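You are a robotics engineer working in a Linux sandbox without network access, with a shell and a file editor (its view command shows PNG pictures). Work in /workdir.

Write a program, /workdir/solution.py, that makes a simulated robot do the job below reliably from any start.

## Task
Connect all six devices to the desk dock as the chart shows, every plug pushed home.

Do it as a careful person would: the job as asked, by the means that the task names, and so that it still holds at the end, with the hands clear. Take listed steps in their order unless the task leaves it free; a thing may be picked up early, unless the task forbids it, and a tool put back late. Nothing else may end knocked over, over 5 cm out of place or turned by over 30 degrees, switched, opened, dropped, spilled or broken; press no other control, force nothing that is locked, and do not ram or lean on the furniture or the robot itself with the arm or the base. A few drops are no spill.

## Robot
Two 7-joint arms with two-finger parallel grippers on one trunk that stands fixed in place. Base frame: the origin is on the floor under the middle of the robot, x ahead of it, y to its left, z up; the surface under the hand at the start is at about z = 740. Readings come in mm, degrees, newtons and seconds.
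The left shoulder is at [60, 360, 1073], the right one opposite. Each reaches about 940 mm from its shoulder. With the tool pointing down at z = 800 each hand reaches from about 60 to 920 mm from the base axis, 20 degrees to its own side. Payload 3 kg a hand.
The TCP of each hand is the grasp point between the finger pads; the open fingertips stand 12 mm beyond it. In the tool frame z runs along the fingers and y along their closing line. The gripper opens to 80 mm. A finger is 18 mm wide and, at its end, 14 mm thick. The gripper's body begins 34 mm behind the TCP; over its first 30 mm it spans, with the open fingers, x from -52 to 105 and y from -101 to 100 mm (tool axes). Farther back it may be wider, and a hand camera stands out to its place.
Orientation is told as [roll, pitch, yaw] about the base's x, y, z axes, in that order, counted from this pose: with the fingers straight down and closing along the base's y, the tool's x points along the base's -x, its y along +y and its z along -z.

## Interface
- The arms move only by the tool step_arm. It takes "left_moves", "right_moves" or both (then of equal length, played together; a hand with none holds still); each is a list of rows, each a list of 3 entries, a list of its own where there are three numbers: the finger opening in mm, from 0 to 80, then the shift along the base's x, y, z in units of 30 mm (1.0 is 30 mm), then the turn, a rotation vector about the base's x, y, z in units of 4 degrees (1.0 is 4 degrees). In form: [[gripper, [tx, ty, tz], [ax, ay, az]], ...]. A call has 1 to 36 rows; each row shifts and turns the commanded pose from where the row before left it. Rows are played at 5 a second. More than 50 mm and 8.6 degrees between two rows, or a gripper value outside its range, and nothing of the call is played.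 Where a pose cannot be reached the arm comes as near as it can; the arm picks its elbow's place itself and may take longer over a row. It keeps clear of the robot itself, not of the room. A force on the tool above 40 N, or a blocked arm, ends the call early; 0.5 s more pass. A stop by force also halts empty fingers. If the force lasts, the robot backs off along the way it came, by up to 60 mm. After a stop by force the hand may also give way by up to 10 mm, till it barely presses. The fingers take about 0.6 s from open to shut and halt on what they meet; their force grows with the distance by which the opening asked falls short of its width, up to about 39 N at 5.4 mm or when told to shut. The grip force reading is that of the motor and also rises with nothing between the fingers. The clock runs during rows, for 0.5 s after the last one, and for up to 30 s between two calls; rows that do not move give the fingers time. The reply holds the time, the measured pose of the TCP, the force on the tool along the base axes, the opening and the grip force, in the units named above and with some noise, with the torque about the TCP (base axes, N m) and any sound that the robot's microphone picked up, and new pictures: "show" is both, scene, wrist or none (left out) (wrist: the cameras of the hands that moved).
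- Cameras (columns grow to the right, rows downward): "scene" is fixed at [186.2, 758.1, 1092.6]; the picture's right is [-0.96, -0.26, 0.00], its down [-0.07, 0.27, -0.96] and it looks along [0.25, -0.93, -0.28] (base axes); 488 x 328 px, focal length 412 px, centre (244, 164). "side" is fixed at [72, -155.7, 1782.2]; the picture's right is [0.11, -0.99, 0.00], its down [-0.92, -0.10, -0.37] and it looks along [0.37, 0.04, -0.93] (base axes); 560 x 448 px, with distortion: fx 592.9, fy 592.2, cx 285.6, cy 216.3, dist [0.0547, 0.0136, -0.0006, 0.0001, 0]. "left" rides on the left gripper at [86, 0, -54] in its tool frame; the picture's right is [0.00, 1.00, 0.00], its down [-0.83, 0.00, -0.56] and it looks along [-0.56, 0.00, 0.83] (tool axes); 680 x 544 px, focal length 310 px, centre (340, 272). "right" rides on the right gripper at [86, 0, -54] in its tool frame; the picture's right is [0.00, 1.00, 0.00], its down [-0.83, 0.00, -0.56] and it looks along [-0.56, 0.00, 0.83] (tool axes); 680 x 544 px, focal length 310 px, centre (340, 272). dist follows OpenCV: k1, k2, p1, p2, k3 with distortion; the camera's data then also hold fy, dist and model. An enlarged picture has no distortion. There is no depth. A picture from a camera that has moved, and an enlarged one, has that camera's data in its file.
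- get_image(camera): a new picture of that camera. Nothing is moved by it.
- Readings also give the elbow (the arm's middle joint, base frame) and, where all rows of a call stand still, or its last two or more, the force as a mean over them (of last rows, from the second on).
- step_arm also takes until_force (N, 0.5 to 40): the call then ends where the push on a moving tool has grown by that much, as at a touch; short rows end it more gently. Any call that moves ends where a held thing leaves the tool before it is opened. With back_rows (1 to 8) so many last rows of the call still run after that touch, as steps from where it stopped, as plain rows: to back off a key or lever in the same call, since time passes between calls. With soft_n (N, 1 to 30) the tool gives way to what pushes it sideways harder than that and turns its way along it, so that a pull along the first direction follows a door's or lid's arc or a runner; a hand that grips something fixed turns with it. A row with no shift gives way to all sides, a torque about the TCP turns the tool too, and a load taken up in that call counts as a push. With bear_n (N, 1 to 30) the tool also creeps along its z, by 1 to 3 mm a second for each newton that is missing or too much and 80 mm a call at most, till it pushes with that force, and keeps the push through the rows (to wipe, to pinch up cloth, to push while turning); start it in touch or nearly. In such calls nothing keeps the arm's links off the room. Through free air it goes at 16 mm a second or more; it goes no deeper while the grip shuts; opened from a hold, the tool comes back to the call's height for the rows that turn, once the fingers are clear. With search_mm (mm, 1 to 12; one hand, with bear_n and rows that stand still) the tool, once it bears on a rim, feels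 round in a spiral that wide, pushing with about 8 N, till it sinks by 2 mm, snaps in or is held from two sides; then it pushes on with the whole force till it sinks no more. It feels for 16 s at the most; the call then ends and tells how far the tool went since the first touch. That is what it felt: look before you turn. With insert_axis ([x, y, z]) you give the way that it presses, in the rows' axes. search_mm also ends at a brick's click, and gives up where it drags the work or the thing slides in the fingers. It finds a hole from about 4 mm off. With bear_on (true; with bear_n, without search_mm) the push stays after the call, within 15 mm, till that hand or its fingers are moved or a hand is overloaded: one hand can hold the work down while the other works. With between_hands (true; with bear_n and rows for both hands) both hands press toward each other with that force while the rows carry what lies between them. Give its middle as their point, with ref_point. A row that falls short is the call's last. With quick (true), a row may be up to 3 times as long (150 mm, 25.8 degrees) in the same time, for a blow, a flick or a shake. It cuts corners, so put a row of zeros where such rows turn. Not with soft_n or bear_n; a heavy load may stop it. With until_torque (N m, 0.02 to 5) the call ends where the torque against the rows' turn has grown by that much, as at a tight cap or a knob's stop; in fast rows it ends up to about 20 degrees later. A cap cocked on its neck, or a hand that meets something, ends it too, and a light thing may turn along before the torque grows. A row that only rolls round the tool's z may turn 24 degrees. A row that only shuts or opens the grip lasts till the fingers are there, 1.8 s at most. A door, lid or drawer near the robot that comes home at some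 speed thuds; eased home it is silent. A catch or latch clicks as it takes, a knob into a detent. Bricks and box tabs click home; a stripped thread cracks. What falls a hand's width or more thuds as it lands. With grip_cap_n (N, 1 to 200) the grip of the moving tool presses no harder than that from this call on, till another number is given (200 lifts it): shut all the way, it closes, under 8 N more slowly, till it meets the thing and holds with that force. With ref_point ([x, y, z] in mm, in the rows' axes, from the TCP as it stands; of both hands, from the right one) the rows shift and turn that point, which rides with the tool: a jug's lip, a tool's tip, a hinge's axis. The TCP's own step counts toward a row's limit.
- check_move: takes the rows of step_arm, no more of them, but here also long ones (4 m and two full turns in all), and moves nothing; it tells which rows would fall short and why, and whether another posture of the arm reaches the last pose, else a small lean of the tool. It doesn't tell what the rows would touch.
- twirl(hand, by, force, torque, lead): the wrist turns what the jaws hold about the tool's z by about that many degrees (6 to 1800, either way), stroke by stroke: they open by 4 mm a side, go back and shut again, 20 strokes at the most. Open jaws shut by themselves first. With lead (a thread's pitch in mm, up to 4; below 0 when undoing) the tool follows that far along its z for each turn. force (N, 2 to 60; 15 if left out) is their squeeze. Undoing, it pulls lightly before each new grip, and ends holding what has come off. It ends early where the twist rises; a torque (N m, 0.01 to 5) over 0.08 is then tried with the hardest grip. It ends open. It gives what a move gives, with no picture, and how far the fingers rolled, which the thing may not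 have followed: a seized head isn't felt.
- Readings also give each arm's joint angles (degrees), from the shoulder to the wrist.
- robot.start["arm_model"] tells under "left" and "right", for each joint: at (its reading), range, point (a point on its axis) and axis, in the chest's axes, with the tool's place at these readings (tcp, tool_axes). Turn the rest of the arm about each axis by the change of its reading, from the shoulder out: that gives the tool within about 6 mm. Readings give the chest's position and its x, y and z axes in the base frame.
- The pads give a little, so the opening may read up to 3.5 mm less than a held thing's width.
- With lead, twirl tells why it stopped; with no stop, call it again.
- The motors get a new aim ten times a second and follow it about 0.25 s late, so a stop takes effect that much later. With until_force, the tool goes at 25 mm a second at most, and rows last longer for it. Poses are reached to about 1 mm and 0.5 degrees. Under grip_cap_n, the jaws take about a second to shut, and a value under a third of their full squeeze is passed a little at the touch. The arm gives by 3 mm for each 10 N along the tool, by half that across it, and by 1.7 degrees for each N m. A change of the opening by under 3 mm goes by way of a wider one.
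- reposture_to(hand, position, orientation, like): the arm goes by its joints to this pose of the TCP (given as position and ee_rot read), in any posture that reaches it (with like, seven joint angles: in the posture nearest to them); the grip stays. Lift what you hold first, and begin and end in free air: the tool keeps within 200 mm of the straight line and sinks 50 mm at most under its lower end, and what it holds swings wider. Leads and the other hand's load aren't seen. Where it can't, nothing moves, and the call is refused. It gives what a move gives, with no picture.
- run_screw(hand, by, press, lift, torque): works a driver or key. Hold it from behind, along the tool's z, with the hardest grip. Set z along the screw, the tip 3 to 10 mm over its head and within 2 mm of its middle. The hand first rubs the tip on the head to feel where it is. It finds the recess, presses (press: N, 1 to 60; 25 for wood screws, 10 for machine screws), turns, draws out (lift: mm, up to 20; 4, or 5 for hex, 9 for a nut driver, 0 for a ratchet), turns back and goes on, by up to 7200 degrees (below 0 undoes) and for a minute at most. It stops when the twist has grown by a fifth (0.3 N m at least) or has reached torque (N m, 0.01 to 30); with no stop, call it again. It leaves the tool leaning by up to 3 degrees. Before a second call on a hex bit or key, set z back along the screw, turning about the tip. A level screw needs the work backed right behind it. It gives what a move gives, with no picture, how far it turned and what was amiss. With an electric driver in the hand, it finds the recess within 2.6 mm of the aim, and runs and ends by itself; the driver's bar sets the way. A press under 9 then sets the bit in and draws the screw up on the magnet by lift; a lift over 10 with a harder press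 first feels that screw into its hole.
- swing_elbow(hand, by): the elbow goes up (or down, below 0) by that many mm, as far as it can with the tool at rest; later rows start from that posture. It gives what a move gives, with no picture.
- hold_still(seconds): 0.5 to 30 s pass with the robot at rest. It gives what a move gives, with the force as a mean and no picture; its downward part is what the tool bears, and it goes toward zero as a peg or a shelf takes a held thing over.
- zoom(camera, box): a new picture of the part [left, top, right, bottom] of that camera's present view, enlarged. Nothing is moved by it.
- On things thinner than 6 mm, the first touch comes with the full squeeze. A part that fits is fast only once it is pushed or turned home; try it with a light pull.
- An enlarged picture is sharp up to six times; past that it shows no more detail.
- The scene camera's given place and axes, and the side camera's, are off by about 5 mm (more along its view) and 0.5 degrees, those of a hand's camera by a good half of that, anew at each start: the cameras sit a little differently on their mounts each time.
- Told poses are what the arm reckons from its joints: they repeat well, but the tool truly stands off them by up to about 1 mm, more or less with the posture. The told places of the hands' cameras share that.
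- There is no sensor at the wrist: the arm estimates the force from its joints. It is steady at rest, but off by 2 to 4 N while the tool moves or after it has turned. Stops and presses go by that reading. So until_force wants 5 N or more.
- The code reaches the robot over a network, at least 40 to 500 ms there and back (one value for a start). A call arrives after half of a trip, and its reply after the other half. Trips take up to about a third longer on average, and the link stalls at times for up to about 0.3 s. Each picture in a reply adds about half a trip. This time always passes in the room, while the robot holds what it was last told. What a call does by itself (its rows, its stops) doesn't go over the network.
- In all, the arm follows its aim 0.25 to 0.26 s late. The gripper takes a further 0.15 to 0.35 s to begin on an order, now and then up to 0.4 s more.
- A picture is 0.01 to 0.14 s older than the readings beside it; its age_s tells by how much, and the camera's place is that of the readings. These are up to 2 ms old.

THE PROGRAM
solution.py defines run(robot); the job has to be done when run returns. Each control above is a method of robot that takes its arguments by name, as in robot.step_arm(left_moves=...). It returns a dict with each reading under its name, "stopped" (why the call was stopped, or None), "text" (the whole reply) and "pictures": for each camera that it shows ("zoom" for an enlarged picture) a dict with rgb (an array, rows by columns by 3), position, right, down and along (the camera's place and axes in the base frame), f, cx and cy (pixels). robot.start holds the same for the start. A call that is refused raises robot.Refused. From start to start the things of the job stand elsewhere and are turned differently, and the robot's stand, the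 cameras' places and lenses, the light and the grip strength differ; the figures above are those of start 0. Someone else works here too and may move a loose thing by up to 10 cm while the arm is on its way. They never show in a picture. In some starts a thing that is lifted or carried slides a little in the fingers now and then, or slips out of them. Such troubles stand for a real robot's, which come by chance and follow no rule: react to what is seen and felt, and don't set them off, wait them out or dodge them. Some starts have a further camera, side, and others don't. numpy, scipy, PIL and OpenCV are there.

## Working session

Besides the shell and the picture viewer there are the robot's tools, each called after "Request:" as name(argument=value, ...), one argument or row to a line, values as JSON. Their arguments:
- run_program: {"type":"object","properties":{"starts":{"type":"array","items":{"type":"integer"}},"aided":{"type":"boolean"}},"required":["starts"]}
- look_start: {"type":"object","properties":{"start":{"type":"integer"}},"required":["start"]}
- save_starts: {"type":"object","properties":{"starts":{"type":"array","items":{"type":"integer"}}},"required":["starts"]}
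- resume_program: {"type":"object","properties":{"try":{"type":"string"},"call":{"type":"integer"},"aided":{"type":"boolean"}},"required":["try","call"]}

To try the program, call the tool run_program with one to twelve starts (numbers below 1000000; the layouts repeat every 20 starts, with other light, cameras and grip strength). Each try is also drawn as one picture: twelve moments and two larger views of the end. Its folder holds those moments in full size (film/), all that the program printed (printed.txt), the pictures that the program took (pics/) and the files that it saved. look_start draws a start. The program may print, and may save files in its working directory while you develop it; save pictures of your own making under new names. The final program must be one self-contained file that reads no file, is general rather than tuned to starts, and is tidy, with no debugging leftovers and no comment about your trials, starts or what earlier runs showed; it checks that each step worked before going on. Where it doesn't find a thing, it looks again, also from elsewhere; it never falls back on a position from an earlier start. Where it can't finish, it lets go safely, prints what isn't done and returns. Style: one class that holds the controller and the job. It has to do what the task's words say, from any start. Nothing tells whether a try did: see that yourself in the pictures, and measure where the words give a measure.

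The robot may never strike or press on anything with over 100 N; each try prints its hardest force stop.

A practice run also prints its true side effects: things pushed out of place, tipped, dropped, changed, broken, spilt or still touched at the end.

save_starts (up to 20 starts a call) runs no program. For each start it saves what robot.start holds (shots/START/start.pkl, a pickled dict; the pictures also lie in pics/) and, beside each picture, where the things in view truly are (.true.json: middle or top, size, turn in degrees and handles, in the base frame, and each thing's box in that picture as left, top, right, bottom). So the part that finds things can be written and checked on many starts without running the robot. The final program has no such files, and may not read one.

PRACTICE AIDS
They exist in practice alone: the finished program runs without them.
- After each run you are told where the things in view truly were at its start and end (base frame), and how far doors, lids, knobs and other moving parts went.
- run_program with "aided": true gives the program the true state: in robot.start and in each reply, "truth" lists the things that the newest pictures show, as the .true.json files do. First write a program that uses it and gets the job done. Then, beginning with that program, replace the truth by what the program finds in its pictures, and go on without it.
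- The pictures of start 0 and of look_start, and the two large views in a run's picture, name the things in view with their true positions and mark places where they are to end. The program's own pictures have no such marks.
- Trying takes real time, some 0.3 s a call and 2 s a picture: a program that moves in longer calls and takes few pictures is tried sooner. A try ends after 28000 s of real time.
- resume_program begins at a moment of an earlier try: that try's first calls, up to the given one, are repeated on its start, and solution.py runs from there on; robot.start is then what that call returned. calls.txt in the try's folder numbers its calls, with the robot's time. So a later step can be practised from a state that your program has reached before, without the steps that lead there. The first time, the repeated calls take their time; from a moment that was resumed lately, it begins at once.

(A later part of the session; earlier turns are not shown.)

```bash
cd /workdir; cat dev/p2.py
```

```text
    # ------------------------------------------------------------------ moving

    def pose(self, hand):
        return np.array(self.state[hand + '_position'], float), tool_axes(*self.state[hand + '_ee_rot'])

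    def width(self, hand):
        return self.state[hand + '_gripper_width']

    def rows(self, hand, poses, pace):
        """Rows that take the hand through the poses, with a pause at each."""
        rows, opening = [], float(self.opening[hand])
        for start, goal in zip([self.pose(hand), *poses], poses):
            shift, turn = offset(start, goal)
            count = int(max(np.linalg.norm(shift) / pace, np.linalg.norm(turn) / 7)) + 1
            rows += [[opening, (shift / count / 30).tolist(), (turn / count / 4).tolist()]] * count
            rows.append([opening, [0, 0, 0], [0, 0, 0]])
        return rows

    def move(self, hand, *poses, pace=40., **options):
        """Moves through the poses; tells whether that went without a stop."""
        rows = self.rows(hand, poses, pace)
        for first in range(0, len(rows), 36):
            self.state = self.robot.step_arm(**{hand + '_moves': rows[first:first + 36]}, **options)
            if self.state['stopped']:
                return False
        return True

    def shift(self, hand, shift, **options):
        return self.move(hand, moved(self.pose(hand), shift), **options)

    def reach(self, hand, *poses, pace=40., within=4.):
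        """Moves through the poses in free air and makes sure that the hand is at the last."""
        for route in (poses, poses[-1:], poses[-1:]):
            if not self.move(hand, *route, pace=pace):
                raise RuntimeError(f"the {hand} hand was stopped: {self.state['stopped']}")
            miss = max(np.linalg.norm(part) for part in offset(self.pose(hand), poses[-1]))
            if miss < within:
                return
        if miss > 4:
            raise RuntimeError(f'the {hand} hand falls short')

    def set_fingers(self, hand, opening):
        self.opening[hand] = opening
        self.move(hand, self.pose(hand))

    def travel(self, hand, goal, *but):
        """Goes to a pose by the shortest way that keeps clear of things."""
        start, side = self.pose(hand), HANDS[hand]
        if lean_of(start) < 18 < lean_of(goal) and side * goal[0][1] > 250 and not self.load[hand]:
            # Leaning back swings the elbow out; taken up on the inner side, it swings away from the wall.
            self.travel(hand, (np.array([self.rail - 200, side * 170, DESK + 120]), goal[1]), *but)
            start = self.pose(hand)
        cloud, load = self.obstacles(*but), self.load[hand]
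        opening = max(self.width(hand), self.opening[hand])
        ends = self.clearance([start, goal], opening, cloud, load)
        routes = [[start, *[(np.r_[p[0] - back, p[1], max(p[2], DESK + height)], axes) for p, axes in (start, goal)], goal]
                  for height in ((0, 75, 110) if load else (0, 110, 160, 220, 270)) for back in (0, 25, 60, 120)]
        routes.sort(key=lambda route: sum(np.linalg.norm(b[0] - a[0]) for a, b in zip(route, route[1:])))
        best = None
        for route in routes:
            route = [start] + [b for a, b in zip(route, route[1:]) if np.linalg.norm(b[0] - a[0]) > 0 or b[1] is not a[1]]
            poses = along(route)
            apart = [np.linalg.norm([p - end[0] for p, _ in poses], axis=1) for end in (start, goal)]
            needed = np.minimum(12, np.minimum(ends[0] + apart[0] / 6, ends[1] + apart[1] / 6) - 1.5)
            lack = (needed - self.clearance(poses, opening, cloud, load)).max()
            if best is None or lack < best[0]:
                best = lack, route
            if lack <= 0:
                break
        self.note('travel', hand, [r[0].round().tolist() for r in best[1][1:]], 'lean', round(lean_of(goal)), 'lack', round(best[0], 1), 'ends', ends.round(1))  #D
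        if best[0] > 6:
            raise RuntimeError(f'no free way for the {hand} hand')
        self.reach(hand, *best[1][1:], pace=25. if load else 45.)

    def park(self, hand):
        rest = stance((380, 400 * HANDS[hand], 1150), 0)
        if np.linalg.norm(self.pose(hand)[0] - rest[0]) > 20:
            self.travel(hand, rest)

    def hand_at(self, y):
        """The hand that works at that side of the dock; the other gets out of its way."""
        hand, other = ('left', 'right') if y > self.middle - 10 else ('right', 'left')
        self.park(other)
        return hand

    def vantage(self, place, yaw, lean, back, height):
        """A roomy pose that has the camera so far behind and above a place, or else farther off."""
        cloud = self.obstacles()
        for extra in range(0, 300, 15):
            eye, axes = stance(place - (back + .7 * extra) * heading(yaw) + (height + extra) * UP, lean, yaw)
            pose = eye - axes @ CAMERA, axes
            if self.clearance([pose], 80, cloud)[0] > 18:
                break
        return pose

    # ------------------------------------------------------------------ surveying

    def look_with_both(self, x, middle, spread, z, lean):
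        for hand in HANDS:
            if self.pose(hand)[0][2] < DESK + 235:
                self.park(hand)
        self.opening = dict.fromkeys(HANDS, 80.)
        rows = {hand: self.rows(hand, [stance((x, middle + side * spread, z), lean)], 45.) for hand, side in HANDS.items()}
        count = max(map(len, rows.values()))
        self.state = self.robot.step_arm(**{hand + '_moves': own + own[-1:] * (count - len(own)) for hand, own in rows.items()})
        return [self.look(hand) for hand in HANDS]

    def survey(self):
        """Finds the dock, the devices and the plugs, from further places as long as one is missing."""
        views = self.look_with_both(440, -35, 265, 990, -20) + self.look_with_both(620, -35, 265, 1060, -15)
        for x, spread in ((520, 200), (380, 200), (680, 330), (None, None)):
            if self.find_device(views, self.dock):
                break
            if x is None:
                raise RuntimeError('the dock is not to be seen')
            views += self.look_with_both(x, -35, spread, 1080, -10)
        if self.rail is None:
            self.rail, self.middle = self.dock.pose[0] + self.dock.depth + 8, self.dock.pose[1]
        others = [device for device in self.devices.values() if device is not self.dock]
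        for back, spread, lean in ((-10, 320, -10), (120, 400, 0), (40, 220, -10), (200, 300, 0)):
            views += self.look_with_both(min(self.rail - back, 740), self.middle, spread, 1060, lean)
            others = [device for device in others if not self.find_device(views, device)]
            self.note('devices', [(d.name, d.pose, round(d.match, 2), round(d.quality, 2)) for d in self.devices.values()])  #D
            if not others:
                break
        self.plugs = []
        self.scan(views, self.desk_area())

    def desk_area(self):
        return np.array([self.rail - 390, self.rail, self.middle - 590, self.middle + 540])

    def search_plugs(self, hand, colour):
        """Looks over the hand's half of the desk, from further places as long as a plug is missing."""
        side = HANDS[hand]
        self.opening[hand] = 80.
        for back, across in ((200, 200), (230, 0), (170, 380), (280, 150), (140, 100)):
            self.travel(hand, stance((max(self.rail - back, 380), self.middle + side * across, DESK + 235), -10))
            self.scan([self.look(hand)], self.desk_area())
            if len(self.loose(colour)) == len(self.open_ports(colour)):
                return

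    def locate(self, hand, device):
        """Looks at a device from close by, and searches for it if it isn't where it was."""
        for attempt in range(3):
            self.opening[hand] = 80.
            back = 110 if device.pose[0] > self.rail else 170
            self.travel(hand, self.vantage(spot(device.pose, 0, 0, 0), 0, 6, back, device.height + 120))
            views = [self.look(hand)]
            pose, quality = self.fit_device(views, device, device.pose, (4, 2.5, 1.5, 1))
            self.note('locate', device.name, device.pose, '->', pose, round(quality, 2))  #D
            if quality > .48 and np.abs(pose - device.pose).max() < 10:
                device.pose = pose
                return
            if attempt or not self.find_device(views, device):
                self.survey()
                self.hand_at(self.middle + 100 * HANDS[hand])
        raise RuntimeError(f'the {device.name} is not to be seen')

    # ------------------------------------------------------------------ setting the devices against the rail

    def push_pose(self, device, lean, face):
        """The hand's pose with its fingertips at a face that stands square at that x."""
        tips = 11.7 * np.sin(np.radians(lean)) + 9 * np.cos(np.radians(lean))
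        return stance((face - tips, device.pose[1], DESK + 45), lean)

    def plan_push(self, device, opening, first):
        """The x to which the hand can push the device's face from first on, and the least lean for that."""
        flush, cloud = self.rail - device.depth, self.obstacles(device)
        own = placed(device.skin[device.skin[:, 2] > 75], (flush, device.pose[1], 0))[0]
        faces, plans = np.linspace(first - 14, flush, 25), []
        for lean in (14, 32, 43):
            poses = [self.push_pose(device, lean, face) for face in faces]
            if self.clearance(poses[-1:], opening, own)[0] > 3:
                free = np.cumprod(self.clearance(poses, opening, cloud) > 3).sum()
                plans.append((faces[free - 1] if free else 0, lean))
        self.note('push plans', device.name, round(flush, 1), np.array(plans).tolist())  #D
        return max(plans, key=lambda plan: min(plan[0], flush - self.slack(device)))

    @staticmethod
    def slack(device):
        """The power bank takes no plug, so it only has to be out of the way."""
        return 18 if device.name == 'power bank' else 0

    def seat(self, device):
        """Pushes a device square against the rail, which then takes the push of its plug."""
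        hand, face, slack = self.hand_at(device.pose[1]), None, self.slack(device)
        for _ in range(5):
            self.locate(hand, device)
            gap = self.rail - device.depth - device.pose[0]
            if device.pose[0] > self.rail:
                self.fetch(hand, device)
            elif slack and gap < slack + 3:
                device.seated = True
                return
            elif face is not None and abs(device.pose[2]) < 3 and abs(device.pose[0] - face) < 5 and gap < 7:
                device.pose, device.seated = np.array([face, device.pose[1], 0.]), True
                return
            else:
                face = self.push(hand, device)
                if face is None:
                    return
        raise RuntimeError(f'the {device.name} does not come to stand against the rail')

    def push(self, hand, device):
        """One push with both fingertips; gives the x at which the face stopped, None if there is no room."""
        flush, yaw, opening = self.rail - device.depth, device.pose[2], min(device.width - 40, 62)
        first = min(device.pose[0] - device.width / 2 * abs(np.sin(np.radians(yaw))), flush)
        farthest, lean = self.plan_push(device, opening, first)
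        if farthest < min(first + 6, flush):
            return None
        self.opening[hand] = opening
        self.travel(hand, self.push_pose(device, lean, first - 14))
        beyond = 18 if device is self.dock else 5 if farthest == flush else 0
        self.move(hand, self.push_pose(device, lean, farthest + beyond), pace=2. if beyond > 5 else 3., until_force=16)
        for drag in range(4):
            face = self.pose(hand)[0][0] - self.push_pose(device, lean, 0)[0][0]
            self.note('pushed', device.name, 'short', round(flush - face, 1), self.state[hand + '_wrist_force'], bool(self.state['stopped']))  #D
            if beyond != 5 or flush - face < 2 or abs(yaw) < 3 or drag == 3:
                break
            # Wedged on a rear corner: draw the front sideways, round that corner.
            device.pose[1] = self.pose(hand)[0][1] + np.sign(yaw) * min(flush - face, 10) * device.depth / device.width
            self.move(hand, self.push_pose(device, lean, flush + 2), pace=2., until_force=16)
        self.shift(hand, -25 * AHEAD, pace=15.)
        device.pose = np.array([face, device.pose[1], 0.])
        if device is self.dock:
            self.rail = face + device.depth - 2
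        return face

    def plan_carry(self, device):
        """A grip from above and a free place before the rail, for a device that stands behind it."""
        box, side = [box for box in device.boxes if box.half.min() > 10][-1], np.sign(device.pose[1] - self.middle)
        whole, fixed = self.obstacles(*self.plugs), self.obstacles(device, *self.plugs)
        places = [np.array([self.rail - device.depth - gap, self.middle + side * across, 0.])
                  for gap in (8, 30, 55, 80) for across in range(150, 411, 6)]
        best = None
        for lean, short in itertools.product((12, 0, 24, -10), (4, 12)):
            grip = Thing(lean=lean, ahead=box.middle[0] - short * (box.half[0] > 25), above=box.middle[2] + box.half[2] - 21)
            grasp = holding(grip, device.pose, 0)
            room = self.clearance(along([moved(grasp, 50 * UP), grasp]), 80, whole).min()
            load = self.as_load(device, grasp)
            for place in places if room > 2 else []:
                cost = (self.rail - place[0]) / 2 + abs(place[1] - device.pose[1]) / 8 + abs(lean - 12) + short + 40 / room
                if best is None or cost < best[0] - 1:
                    down = holding(grip, place, 0)
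                    seated = holding(grip, (self.rail - device.depth - 20, *place[1:]), 0)
                    flank = fixed[(fixed[:, 2] < DESK + 40)]
                    free = min(self.clearance([down, moved(down, 40 * UP)], 80, fixed).min() + 10,
                               self.clearance([down, seated], 0, flank, load).min())
                    cost += 6 * max(24 - free, 0)
                    if free > 12 and (best is None or cost < best[0]):
                        best = cost, grip, place
        if best is None:
            raise RuntimeError(f'no way to carry the {device.name}')
        return best[1:]

    def fetch(self, hand, device):
        """Lifts a device over the rail and sets it down before it."""
        grip, place = self.plan_carry(device)
        self.note('carry', grip, place)  #D
        ground = np.array([place[0] - 45, self.rail, place[1] - device.width / 2 - 20, place[1] + device.width / 2 + 20])
        for plug in list(self.plugs):
            points = placed(plug.skin, plug.pose)[0, :, :2]
            if ((points > ground[::2]) & (points < ground[1::2])).all(1).any():
                self.clear_away(hand, plug, ground[0] - 25)
        self.opening[hand] = 80.
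        self.travel(hand, holding(grip, device.pose, 65))
        pose, quality = self.fit_device([self.look(hand)], device, device.pose, (2.5, 1.5, 1))
        self.note('hover fit', device.pose, pose, round(quality, 2))  #D
        if quality < .4 or np.abs(pose - device.pose).max() > 8:
            return
        device.pose = pose
        grasp = holding(grip, pose, 0)
        self.reach(hand, moved(grasp, 42 * UP), within=1.)
        if not self.move(hand, grasp, pace=5., until_force=8):
            self.shift(hand, 50 * UP, pace=15.)
            return
        self.set_fingers(hand, 0)
        load, cloud = self.as_load(device, grasp), self.obstacles(device)
        down = holding(grip, place, 0)
        routes = [[moved(pose, height * UP) for pose in (grasp, *via, down)] for height in (62, 76, 92, 130, 146, 190)
                  for via in ([], [(np.r_[grasp[0][0], down[0][1:]], down[1])], [(np.r_[grasp[0][0] + 15, down[0][1:]], down[1])])]
        route = next((route for route in routes if self.clearance(along(route), 80, cloud, load).min() > 7), routes[-1])
        self.note('route', [r[0].round().tolist() for r in route], self.width(hand))  #D
        if self.width(hand) > 30:
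            self.load[hand] = load
            try:
                self.reach(hand, *route, moved(down, 16 * UP), pace=18.)
                self.move(hand, moved(down, -2 * UP), pace=2., until_force=7)
                device.pose = place
            finally:
                if self.width(hand) < 30:
                    self.load[hand] = None
        self.let_go(hand, 80)

    def let_go(self, hand, opening, way=50.):
        """Opens the fingers and draws them back along their length."""
        self.set_fingers(hand, opening)
        self.load[hand] = None
        self.shift(hand, -way * self.pose(hand)[1][:, 2], pace=15.)

    # ------------------------------------------------------------------ picking plugs up and laying them down

    def plan_grip(self, plug, port):
        """The best grip on a plug with which the hand fits both where it lies and at the port, if any."""
        cloud, width, best = self.obstacles(plug), plug.lead.width, None
        cables = self.cables[np.linalg.norm(self.cables - spot(plug.pose, -BODY, 0, 0), axis=1) < 45]
        for lean, back in itertools.product((6, 14, 22, 28, 32, 36), (12, 16, 20, 24, 26, 28)):
            tips = 12 * np.cos(np.radians(lean)) + 9 * np.sin(np.radians(lean))
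            grip = Thing(lean=lean, ahead=-back, above=tips + 1.6 - plug.lead.height / 2)
            cost = abs(lean - 12) / 4 + abs(back - 15 - lean / 5) / 2
            if port:
                room = self.clearance([holding(grip, self.port_pose(port), PORT_HEIGHT)], width + 2, cloud)[0]
                cost += 20 / min(room, 6) if room > 1.5 else np.inf
            grasp = holding(grip, plug.pose, plug.axis)
            for gap in (7, 4.5, 2.5) if best is None or cost < best[0] else ():
                room = self.clearance([grasp, moved(grasp, 15 * UP)], width + 2 * gap, cloud).min()
                crossed = self.clearance([grasp], width + 2 * gap, cables)[0] < 0 or self.clearance([grasp], width, cables)[0] < 0
                total = cost + 8 / gap + (12 / min(room, 6) if room > 1 else np.inf) + 6 * crossed
                if total < (best[0] if best else np.inf):
                    best = total, Thing(**vars(grip), opening=width + 2 * gap, crossed=crossed)

    def sight_plug(self, hand, plug, port):
        """Looks at a plug from close by until it lies where the camera was aimed; gives it as seen."""
        for _ in range(4):
            grip = self.plan_grip(plug, port)
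            self.opening[hand], lean = 44., grip.lean if grip else 10
            place = spot(plug.pose, -BODY / 2, 0, 0)
            self.travel(hand, self.vantage(place, np.clip(plug.pose[2], -45, 45), lean, 100, 125 - 1.5 * lean))
            self.scan([self.look(hand)], np.array([place[0] - 90, min(place[0] + 130, self.rail), place[1] - 140, place[1] + 140]))
            if len(self.loose(plug.colour)) < len(self.open_ports(plug.colour)):
                self.search_plugs(hand, plug.colour)
                place = None
            if not self.loose(plug.colour):
                break
            old, plug = plug, self.plug_for(port) if port else min(self.loose(plug.colour), key=lambda p: np.abs(p.pose - plug.pose)[:2].sum())
            self.note('sighted', plug.colour, old.pose, '->', plug.pose, round(plug.quality, 2))  #D
            if place is not None and np.linalg.norm(plug.pose[:2] - old.pose[:2]) < 35:
                return plug
        raise RuntimeError(f'the {plug.colour} plug is not to be seen')

    def plug_for(self, port):
        """Of a lead's loose plugs, the one at the port's end of it."""
        outward = np.sign(self.devices[LEADS[port.colour].device].pose[1] - self.middle)
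        return max(self.loose(port.colour), key=lambda plug: plug.pose[1] * outward * (-1 if port.device is self.dock else 1))

    def pick(self, hand, plug, grip):
        """Takes a plug up, and notes in the grip how it sits in the fingers."""
        grasp, lead = holding(grip, plug.pose, plug.axis), plug.lead
        self.note('pick', plug.colour, grip)  #D
        self.opening[hand] = grip.opening
        self.travel(hand, moved(grasp, 22 * UP), plug)
        self.reach(hand, moved(grasp, 14 * UP), within=.8)
        self.move(hand, grasp, pace=3., until_force=9)
        if self.pose(hand)[0][2] - grasp[0][2] < 3:
            self.set_fingers(hand, 0)
        ahead, _, above = local(self.pose(hand)[0], plug.pose) - plug.axis * UP
        self.note('gripped', round(self.width(hand) - lead.width, 1), 'ahead', round(ahead, 1), 'high', round(above - grip.above, 1), self.state[hand + '_wrist_force'])  #D
        if abs(self.width(hand) - lead.width + .8) > 1.5:
            self.let_go(hand, grip.opening, 30)
            raise RuntimeError(f'the fingers did not close on the {plug.colour} plug alone')
        grip.ahead, grip.above = ahead, above
        self.plugs = [other for other in self.plugs if other is not plug]
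        self.load[hand] = self.as_load(plug, holding(grip, plug.pose, plug.axis))
        self.load[hand].grip = grip
        self.shift(hand, (PORT_HEIGHT + 18 - plug.axis) * UP, pace=12.)
        self.check_hold(hand)

    def check_hold(self, hand):
        plug = self.load[hand].thing
        if self.width(hand) < plug.lead.width - 3:
            self.load[hand] = None
            raise RuntimeError(f'the {plug.colour} plug slipped out of the fingers')

    def lay_down(self, hand, limit):
        """Lays the held plug on a free spot nearby, with its front short of that x."""
        load = self.load[hand]
        plug, grip = load.thing, load.grip
        x, y = self.pose(hand)[0][:2]
        cloud, best = np.vstack([self.obstacles(), self.cables]), None
        for dx, dy in itertools.product(range(0, -101, -20), range(-75, 76, 15)):
            pose = np.array([max(min(x - grip.ahead, limit) + dx, 370), y + dy, 0.])
            room = min(self.clearance([holding(grip, pose, plug.axis)], plug.lead.width + extra, cloud, load)[0] for extra in (0, 18))
            cost = np.hypot(dx, dy) - 15 * min(room, 8)
            if best is None or cost < best[0]:
                best = cost, pose
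        plug.pose = best[1]
        down = holding(grip, plug.pose, plug.axis)
        self.note('lay down', plug.colour, best)  #D
        self.travel(hand, moved(down, 35 * UP))
        self.reach(hand, moved(down, 12 * UP))
        self.move(hand, down, pace=2.5, until_force=7)
        self.let_go(hand, plug.lead.width + 10, 30)
        self.plugs.append(plug)

    def clear_away(self, hand, plug, limit):
        """Moves a plug that lies in the way, or where it can't be gripped well, to a free spot."""
        plug = self.sight_plug(hand, plug, None)
        grip = self.plan_grip(plug, None)
        if not grip:
            raise RuntimeError(f'the {plug.colour} plug is out of reach of the fingers')
        self.pick(hand, plug, grip)
        self.lay_down(hand, limit)

    # ------------------------------------------------------------------ plugging in

    def connect(self, port):
        if not port.device.seated:
            self.seat(port.device)
        if not port.device.seated:
            raise RuntimeError(f'no room to push the {port.device.name} against the rail')
        hand = self.hand_at(self.devices[LEADS[port.colour].device].pose[1])
        if len(self.loose(port.colour)) < len(self.open_ports(port.colour)):
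            self.search_plugs(hand, port.colour)
        if not self.loose(port.colour):
            raise RuntimeError(f'no loose {port.colour} plug is to be seen')
        plug = self.sight_plug(hand, self.plug_for(port), port)
        grip = self.plan_grip(plug, port)
        if not grip:
            self.clear_away(hand, plug, self.rail - 150)
            raise RuntimeError(f'the {plug.colour} plug had to be moved first')
        self.pick(hand, plug, grip)
        self.insert(hand, port)

    def insert(self, hand, port):
        """Sights the port over the held plug, and pushes the plug home."""
        grip, lead, device = self.load[hand].grip, LEADS[port.colour], port.device

        def aim(gap, rise=0.):
            return holding(grip, self.port_pose(port), PORT_HEIGHT + rise, gap)
        self.travel(hand, aim(lead.tip + 30, 18))
        self.reach(hand, aim(lead.tip + 30, -7))
        self.check_hold(hand)
        (side, up), quality = self.find_port(self.look(hand, spot(self.port_pose(port), 0, 0, PORT_HEIGHT), 4), port, 8)
        self.note('port', port.colour, device.name, round(side, 1), round(up, 1), round(quality, 2))  #D
        if quality < .3:
            device.seated = False
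            raise RuntimeError(f'the {port.colour} port of the {device.name} is not where it was')
        device.pose[1] += side
        self.reach(hand, aim(lead.tip + 15), aim(lead.tip + 5), pace=10., within=.7)
        home, f0, prof = False, np.array(self.state[hand + '_wrist_force']), []
        for k in range(20):
            o = float(self.opening[hand])
            self.state = self.robot.step_arm(**{hand + '_moves': [[o, [1 / 30, 0, 0], [0, 0, 0]]] * 2 + [[o, [0, 0, 0], [0, 0, 0]]] * 2})
            f = np.array(self.state[hand + '_wrist_force']) - f0
            home = home or 'snap' in self.state['text']
            prof.append(f"{(aim(0)[0] - self.pose(hand)[0])[0]:.1f}:{-f[0]:.0f},{f[1]:.0f},{f[2]:.0f}{'*' if 'snap' in self.state['text'] else ''}")
            if f[0] < -30 or (home and f[0] < -15):
                break
        self.note('PROFILE', port.colour, device.name, *prof)
        short = (aim(0)[0] - self.pose(hand)[0])[0]
        self.note('INSERT', port.colour, device.name, 'snap', home, 'short', (aim(0)[0] - self.pose(hand)[0]).round(1), self.state[hand + '_wrist_force'], self.state['stopped'])  #D
        if not home:
            self.shift(hand, -(lead.tip + 25 - short) * AHEAD, pace=6.)
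            raise RuntimeError(f'the {port.colour} plug did not go home in the {device.name}')
        self.shift(hand, min(self.state[hand + '_wrist_force'][0] + 3, 0) / 4.5 * AHEAD, pace=2.)
        port.filled = True
        self.let_go(hand, lead.width + 5, 35)

    # ------------------------------------------------------------------ the job

    def attempt(self, step, *things):
        """Runs a step; if it fails, says why and frees the hands."""
        try:
            step(*things)
        except (RuntimeError, self.robot.Refused) as trouble:
            print(f'{self.state["time"]:.0f} s: {trouble}')
            self.note('TROUBLE', trouble)  #D
            for hand in HANDS:
                if self.load[hand] and self.width(hand) < 5:
                    self.load[hand] = None
                if self.load[hand]:
                    self.lay_down(hand, self.rail - 150)

    def work(self):
        self.survey()
        self.attempt(self.seat, self.dock)
        for _ in range(4):
            for side in HANDS.values():
                devices = [d for d in self.standing(self.dock) if side * (d.pose[1] - self.middle) > 0]
                for device in 2 * sorted(devices, key=lambda d: d.pose[0] if d.pose[0] < self.rail else 0):
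                    if not device.seated:
                        self.attempt(self.seat, device)
                ports = [p for p in self.ports if any(LEADS[p.colour].device == d.name for d in devices)]
                for port in sorted(ports, key=lambda p: (p.device is not self.dock, -abs(p.offset), p.device.name != 'projector')):
                    if not port.filled:
                        self.attempt(self.connect, port)
            if all(port.filled for port in self.ports):
                break
        for hand in HANDS:
            self.park(hand)
        for port in self.ports:
            if not port.filled:
                print(f'Not done: the {port.colour} plug in the {port.device.name}.')


def run(robot):
    DockJob(robot).work()
```

```bash
cd /workdir; cat dev/dbg.py dev/build.py dev/dv.py dev/sv.py dev/kin.py dev/k4.py; ls runs runs/015* | head -80; nproc; free -g
```

```text
# ---- development wrapper
import pickle, time, traceback
np.set_printoptions(suppress=True, precision=1, linewidth=250)
class Tap:
    def __init__(s, robot, log):
        s.r, s.log, s.start, s.Refused, s.n, s.truth = robot, log, robot.start, robot.Refused, 0, None
    def __getattr__(s, name):
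        def call(**kw):
            r = getattr(s.r, name)(**kw); s.n += 1
            s.truth = r.get('truth')
            if 'time' in r and 'left_position' in r:
                hs = [h for h in HANDS if h + '_moves' in kw or kw.get('hand') == h] or ['left']
                ex = [l[:150] for l in r['text'].split('\n') if not any(l.startswith(k) for k in ("time", "left_", "right_", "chest", "left joints", "right joints", "stops so", "head pan"))]
                for h in hs:
                    s.log.write(f"    #{s.n} t{r['time']} {h[0]} n{len(kw.get(h + '_moves', []))} p{r[h + '_position']} r{r[h + '_ee_rot']} F{r[h + '_wrist_force']} w{r[h + '_gripper_width']} el{[round(e) for e in r[h + '_elbow']]} q{[round(e) for e in r[h + '_joint angles']]} {r['stopped'] or ''} {ex or ''}\n")
            return r
        return call
class Dev(DockJob):
    def __init__(s, robot):
        s.log = open('log.txt', 'w', buffering=1); s.nv = 0
        super().__init__(Tap(robot, s.log))
    def note(s, *a):
        s.log.write(' '.join(str(x) for x in a) + '\n')
    def snapshot(s):
        return pickle.loads(pickle.dumps(dict(dev={k: (d.pose, d.seated) for k, d in s.devices.items()}, plugs=[(p.colour, p.pose, getattr(p, 'quality', 0)) for p in s.plugs], filled=[p.filled for p in s.ports], rail=s.rail, middle=s.middle, mount=s.mount, grey=s.grey, cables=s.cables.astype(np.float32)[:4000])))
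    def develop(s, view):
        d = dict(vars(view)); d['rgb'] = cv2.imencode('.jpg', view.rgb[:, :, ::-1], [cv2.IMWRITE_JPEG_QUALITY, 97, cv2.IMWRITE_JPEG_SAMPLING_FACTOR, cv2.IMWRITE_JPEG_SAMPLING_FACTOR_444])[1]
        view = super().develop(view)
        pickle.dump(dict(view=d, job=s.snapshot(), truth=s.robot.truth), open(f'v{s.nv:03d}.pkl', 'wb'))
        s.note(f'VIEW {s.nv} #{s.robot.n} cpu {time.process_time():.0f}'); s.nv += 1
        return view
def run(robot):
    job = Dev(robot)
    try:
        job.work()
    except Exception:
        print(traceback.format_exc()[-1200:])
    print('t', job.state['time'], 'views', job.nv, 'calls', job.robot.n)
    job.note('END', job.snapshot()['dev'])
import sys
src=open('/workdir/dev/p1.py').read()+open('/workdir/dev/p2.py').read()
if sys.argv[1:]==['final']:
    src=''.join(l for l in src.splitlines(True) if not l.rstrip().endswith('#D'))
else:
    src+=open('/workdir/dev/dbg.py').read()
compile(src,'solution.py','exec')
open('/workdir/solution.py','w').write(src); print(len(src.splitlines()),'lines')
import pickle,sys,time,functools,os,glob
sys.path.insert(0,'/workdir')
from mont import mont
exec(open('/workdir/dev/p1.py').read()+open('/workdir/dev/p2.py').read())
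np.set_printoptions(suppress=True,precision=2,linewidth=200)
DockJob.note=lambda s,*a: print(*a) if getattr(s,'loud',0) else None
def raw(run,n):
    d=pickle.load(open(f'/workdir/runs/{run}/x_{n}.pkl','rb'))
    u,_,vt=np.linalg.svd(np.array([d['right'],d['down'],d['along']],float))
    return Thing(rgb=d['rgb'],eye=np.array(d['position'],float),axes=u@vt,f=d['f'],centre=np.array([d['cx'],d['cy']]),pose=(d['tcp'],d['R']),opening=d['w'],truth=d['truth'],hand=d['cam'],load=None)
def gam(im,g=0.7): return np.ascontiguousarray((255*(np.clip(im,0,255)/255.)**g).astype(np.uint8))
def newjob(): return DockJob(Thing(start={}))
def rdir(run): return sorted(glob.glob(f'/workdir/runs/{run}*' if '_' not in str(run) else '/workdir/runs/'+run.replace('_','_start')))[0]
def load(run,n,after=False):
    """view n of a run and the job as it was then (after: as at the next view)"""
    R=rdir(run); d=pickle.load(open(f'{R}/v{n:03d}.pkl','rb')); J=newjob(); s=d['job']
    if after and os.path.exists(f'{R}/v{n+1:03d}.pkl'): s=pickle.load(open(f'{R}/v{n+1:03d}.pkl','rb'))['job']
    for k,(p,se) in s['dev'].items(): J.devices[k].pose,J.devices[k].seated=p,se
    for c,p,q in s['plugs']: J.plugs.append(J.new_plug(c,p)); J.plugs[-1].quality=q
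    for p,f in zip(J.ports,s['filled']): p.filled=f
    J.rail,J.middle,J.mount,J.grey,J.cables=s['rail'],s['middle'],s['mount'],s['grey'],s['cables']
    v=Thing(**d['view']); v.rgb=cv2.imdecode(v.rgb,1)[:,:,::-1].copy(); v.truth=d['truth']
    return J,J.develop(v)
def draw(v,things,im=None,sc=1):
    if im is None: im=cv2.resize(gam(v.rgb[:,:,::-1]),None,fx=sc,fy=sc,interpolation=cv2.INTER_CUBIC)
    for t in things:
        if t.pose is None: continue
        for b in (t.boxes if hasattr(t,'name') else t.boxes[:2]):
            p,n=outline(b,local(v.eye,t.pose),2)
            for e in p.reshape(-1,2,3):
                if ((placed(e,t.pose)[0]-v.eye)@v.axes[2]).min()<10: continue
                u=(project(v,placed(e,t.pose))[0]+.5)*sc-.5
                if np.abs(u).max()<3000: cv2.line(im,tuple((u[0]*16).astype(int)),tuple((u[1]*16).astype(int)),(255,0,255),1,cv2.LINE_AA,4)
    return im
# sv.py cols scale run:n[,n..] ... ; overlay of the model as it was after the view (p: plain)
from dv import *
cols,sc=int(sys.argv[1]),float(sys.argv[2]); ims=[];L=[]
for a in sys.argv[3:]:
    run,ns=a.split(':')
    for n in ns.split(','):
        plain=n.endswith('p'); before=n.endswith('b'); n=int(n.rstrip('pb')); J,v=load(run,n,not before)
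        th=[] if plain else J.standing()+J.plugs+J.plugged()
        if v.load and not plain and hasattr(v.load,'grip'):
            g=v.load.grip; R=v.pose[1]; yaw=np.degrees(np.arctan2(-R[0,1],R[1,1])); p=v.pose[0]-heading(yaw)*g.ahead
            th=[J.new_plug(v.load.thing.colour,(p[0],p[1],yaw),p[2]-g.above-DESK)]
        ims.append(draw(v,th)[::-1,::-1].copy()); L.append(f'{run}:{n}')
mont(ims,cols,'/workdir/v/a.png',sc,L)
import numpy as np, pickle
from scipy.spatial.transform import Rotation as Rot
from scipy.optimize import least_squares
R0=np.diag([-1.,1,-1])
def rpy(r,p,y): return Rot.from_euler('xyz',[r,p,y],degrees=True).as_matrix()@R0
st=pickle.load(open('/workdir/shots/0/start.pkl','rb'))
def fk(h,q,full=False):
    m=st['arm_model'][h]; R=np.eye(3); t=np.zeros(3); pts=[]
    for a,p,d in zip(m['axis'],m['point'],np.array(q)-m['at']):
        p=np.array(p); pts.append(R@p+t+[0,0,1073]); Ri=Rot.from_rotvec(np.array(a)/np.linalg.norm(a)*d,degrees=True).as_matrix()
        t=t+R@(p-Ri@p); R=R@Ri
    out=R@m['tcp']+t+[0,0,1073], R@np.array(m['tool_axes']).T
    return out+(pts,) if full else out
def ik(h,P,R,q0,w=0.01):
    rg=np.array(st['arm_model'][h]['range'])
    def f(q):
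        p,r=fk(h,q); return np.r_[p-P,Rot.from_matrix(r@R.T).as_rotvec(degrees=True)*3,(q-q0)*w]
    s=least_squares(f,np.clip(q0,rg[:,0]+1,rg[:,1]-1),bounds=(rg[:,0],rg[:,1]))
    return s.x,np.linalg.norm(s.fun[:6])
if __name__=='__main__':
    np.set_printoptions(suppress=True,precision=0)
    print(fk('left',[-83.7,-54.3,122.7,157.3,149.5,34.3,-88.5])[0])
    for x in (360,400,450,500,550,650):
        for y in (400,300,150,0,-100):
            o=[]
            for th in (-15,-30):
                q,e=ik('left',np.array([x,y,756.]),rpy(0,th,0),np.array([(360-y)/10,25,0,150,0,-20,0.]))
                o.append(f'{q} e{e:.0f}')
            print(x,y,*o)
from kin import *
import re,sys,glob
np.set_printoptions(suppress=True,precision=0,linewidth=200)
p,R,pts=fk('left',[164,26,-116,173,42,-14,7],True); print(p,[ (q-p)@R for q in pts]); print(np.array(pts))
rng=np.random.default_rng(0)
for lean,z in ((32,756),(32,800),(43,785),(14,756),(32,860)):
  for y in (430,360,280,200):
    o=[]
    for x in (330,360,390,420,450):
        R=rpy(0,-lean,0); P=np.array([x,y,z*1.]); best=[]
        for q0 in ([90,45,-120,155,-150,30,100],[-90,45,60,155,150,30,-100],[0,0,0,150,0,-10,0],[90,50,-60,155,150,30,-100]):
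            q,e=ik('left',P,R,np.array(q0,float)); best.append('%d'%q[3] if e<1.5 else '-')
        o.append(f'{x}:{np.linalg.norm(P-230*R[:,2]-[60,360,1073]):.0f} '+','.join(best))
    print(lean,z,y,*o,sep=' | ')
runs:
002_start1
003_start1
004_start1
005_start1
006_start1
007_start20
007_start21
007_start22
007_start23
007_start24
007_start25
007_start26
007_start27
007_start28
007_start29
008_start30
008_start31
008_start32
008_start33
008_start34
008_start35
008_start36
008_start37
008_start38
008_start39
009_start1
010_start1
011_start1
012_start35
013_start1
014_start21
015_start21
015_start24
s20
s21
s22
s23
s24
s25
s26
s27
s28
s29
s30
s31
s32
s33
s34
s35
s36
s37
s38
s39

runs/015_start21:
calls.txt
film
film.png
log.txt
pics
printed.txt
solution.py
v000.pkl
v001.pkl
v002.pkl
v003.pkl
v004.pkl
v005.pkl
v006.pkl
v007.pkl
v008.pkl
v009.pkl
v010.pkl
v011.pkl
v012.pkl
v013.pkl
v014.pkl
v015.pkl
v016.pkl
2
               total        used        free      shared  buff/cache   available
Mem:               3           0           3           0           0           3
Swap:              0           0           0
```

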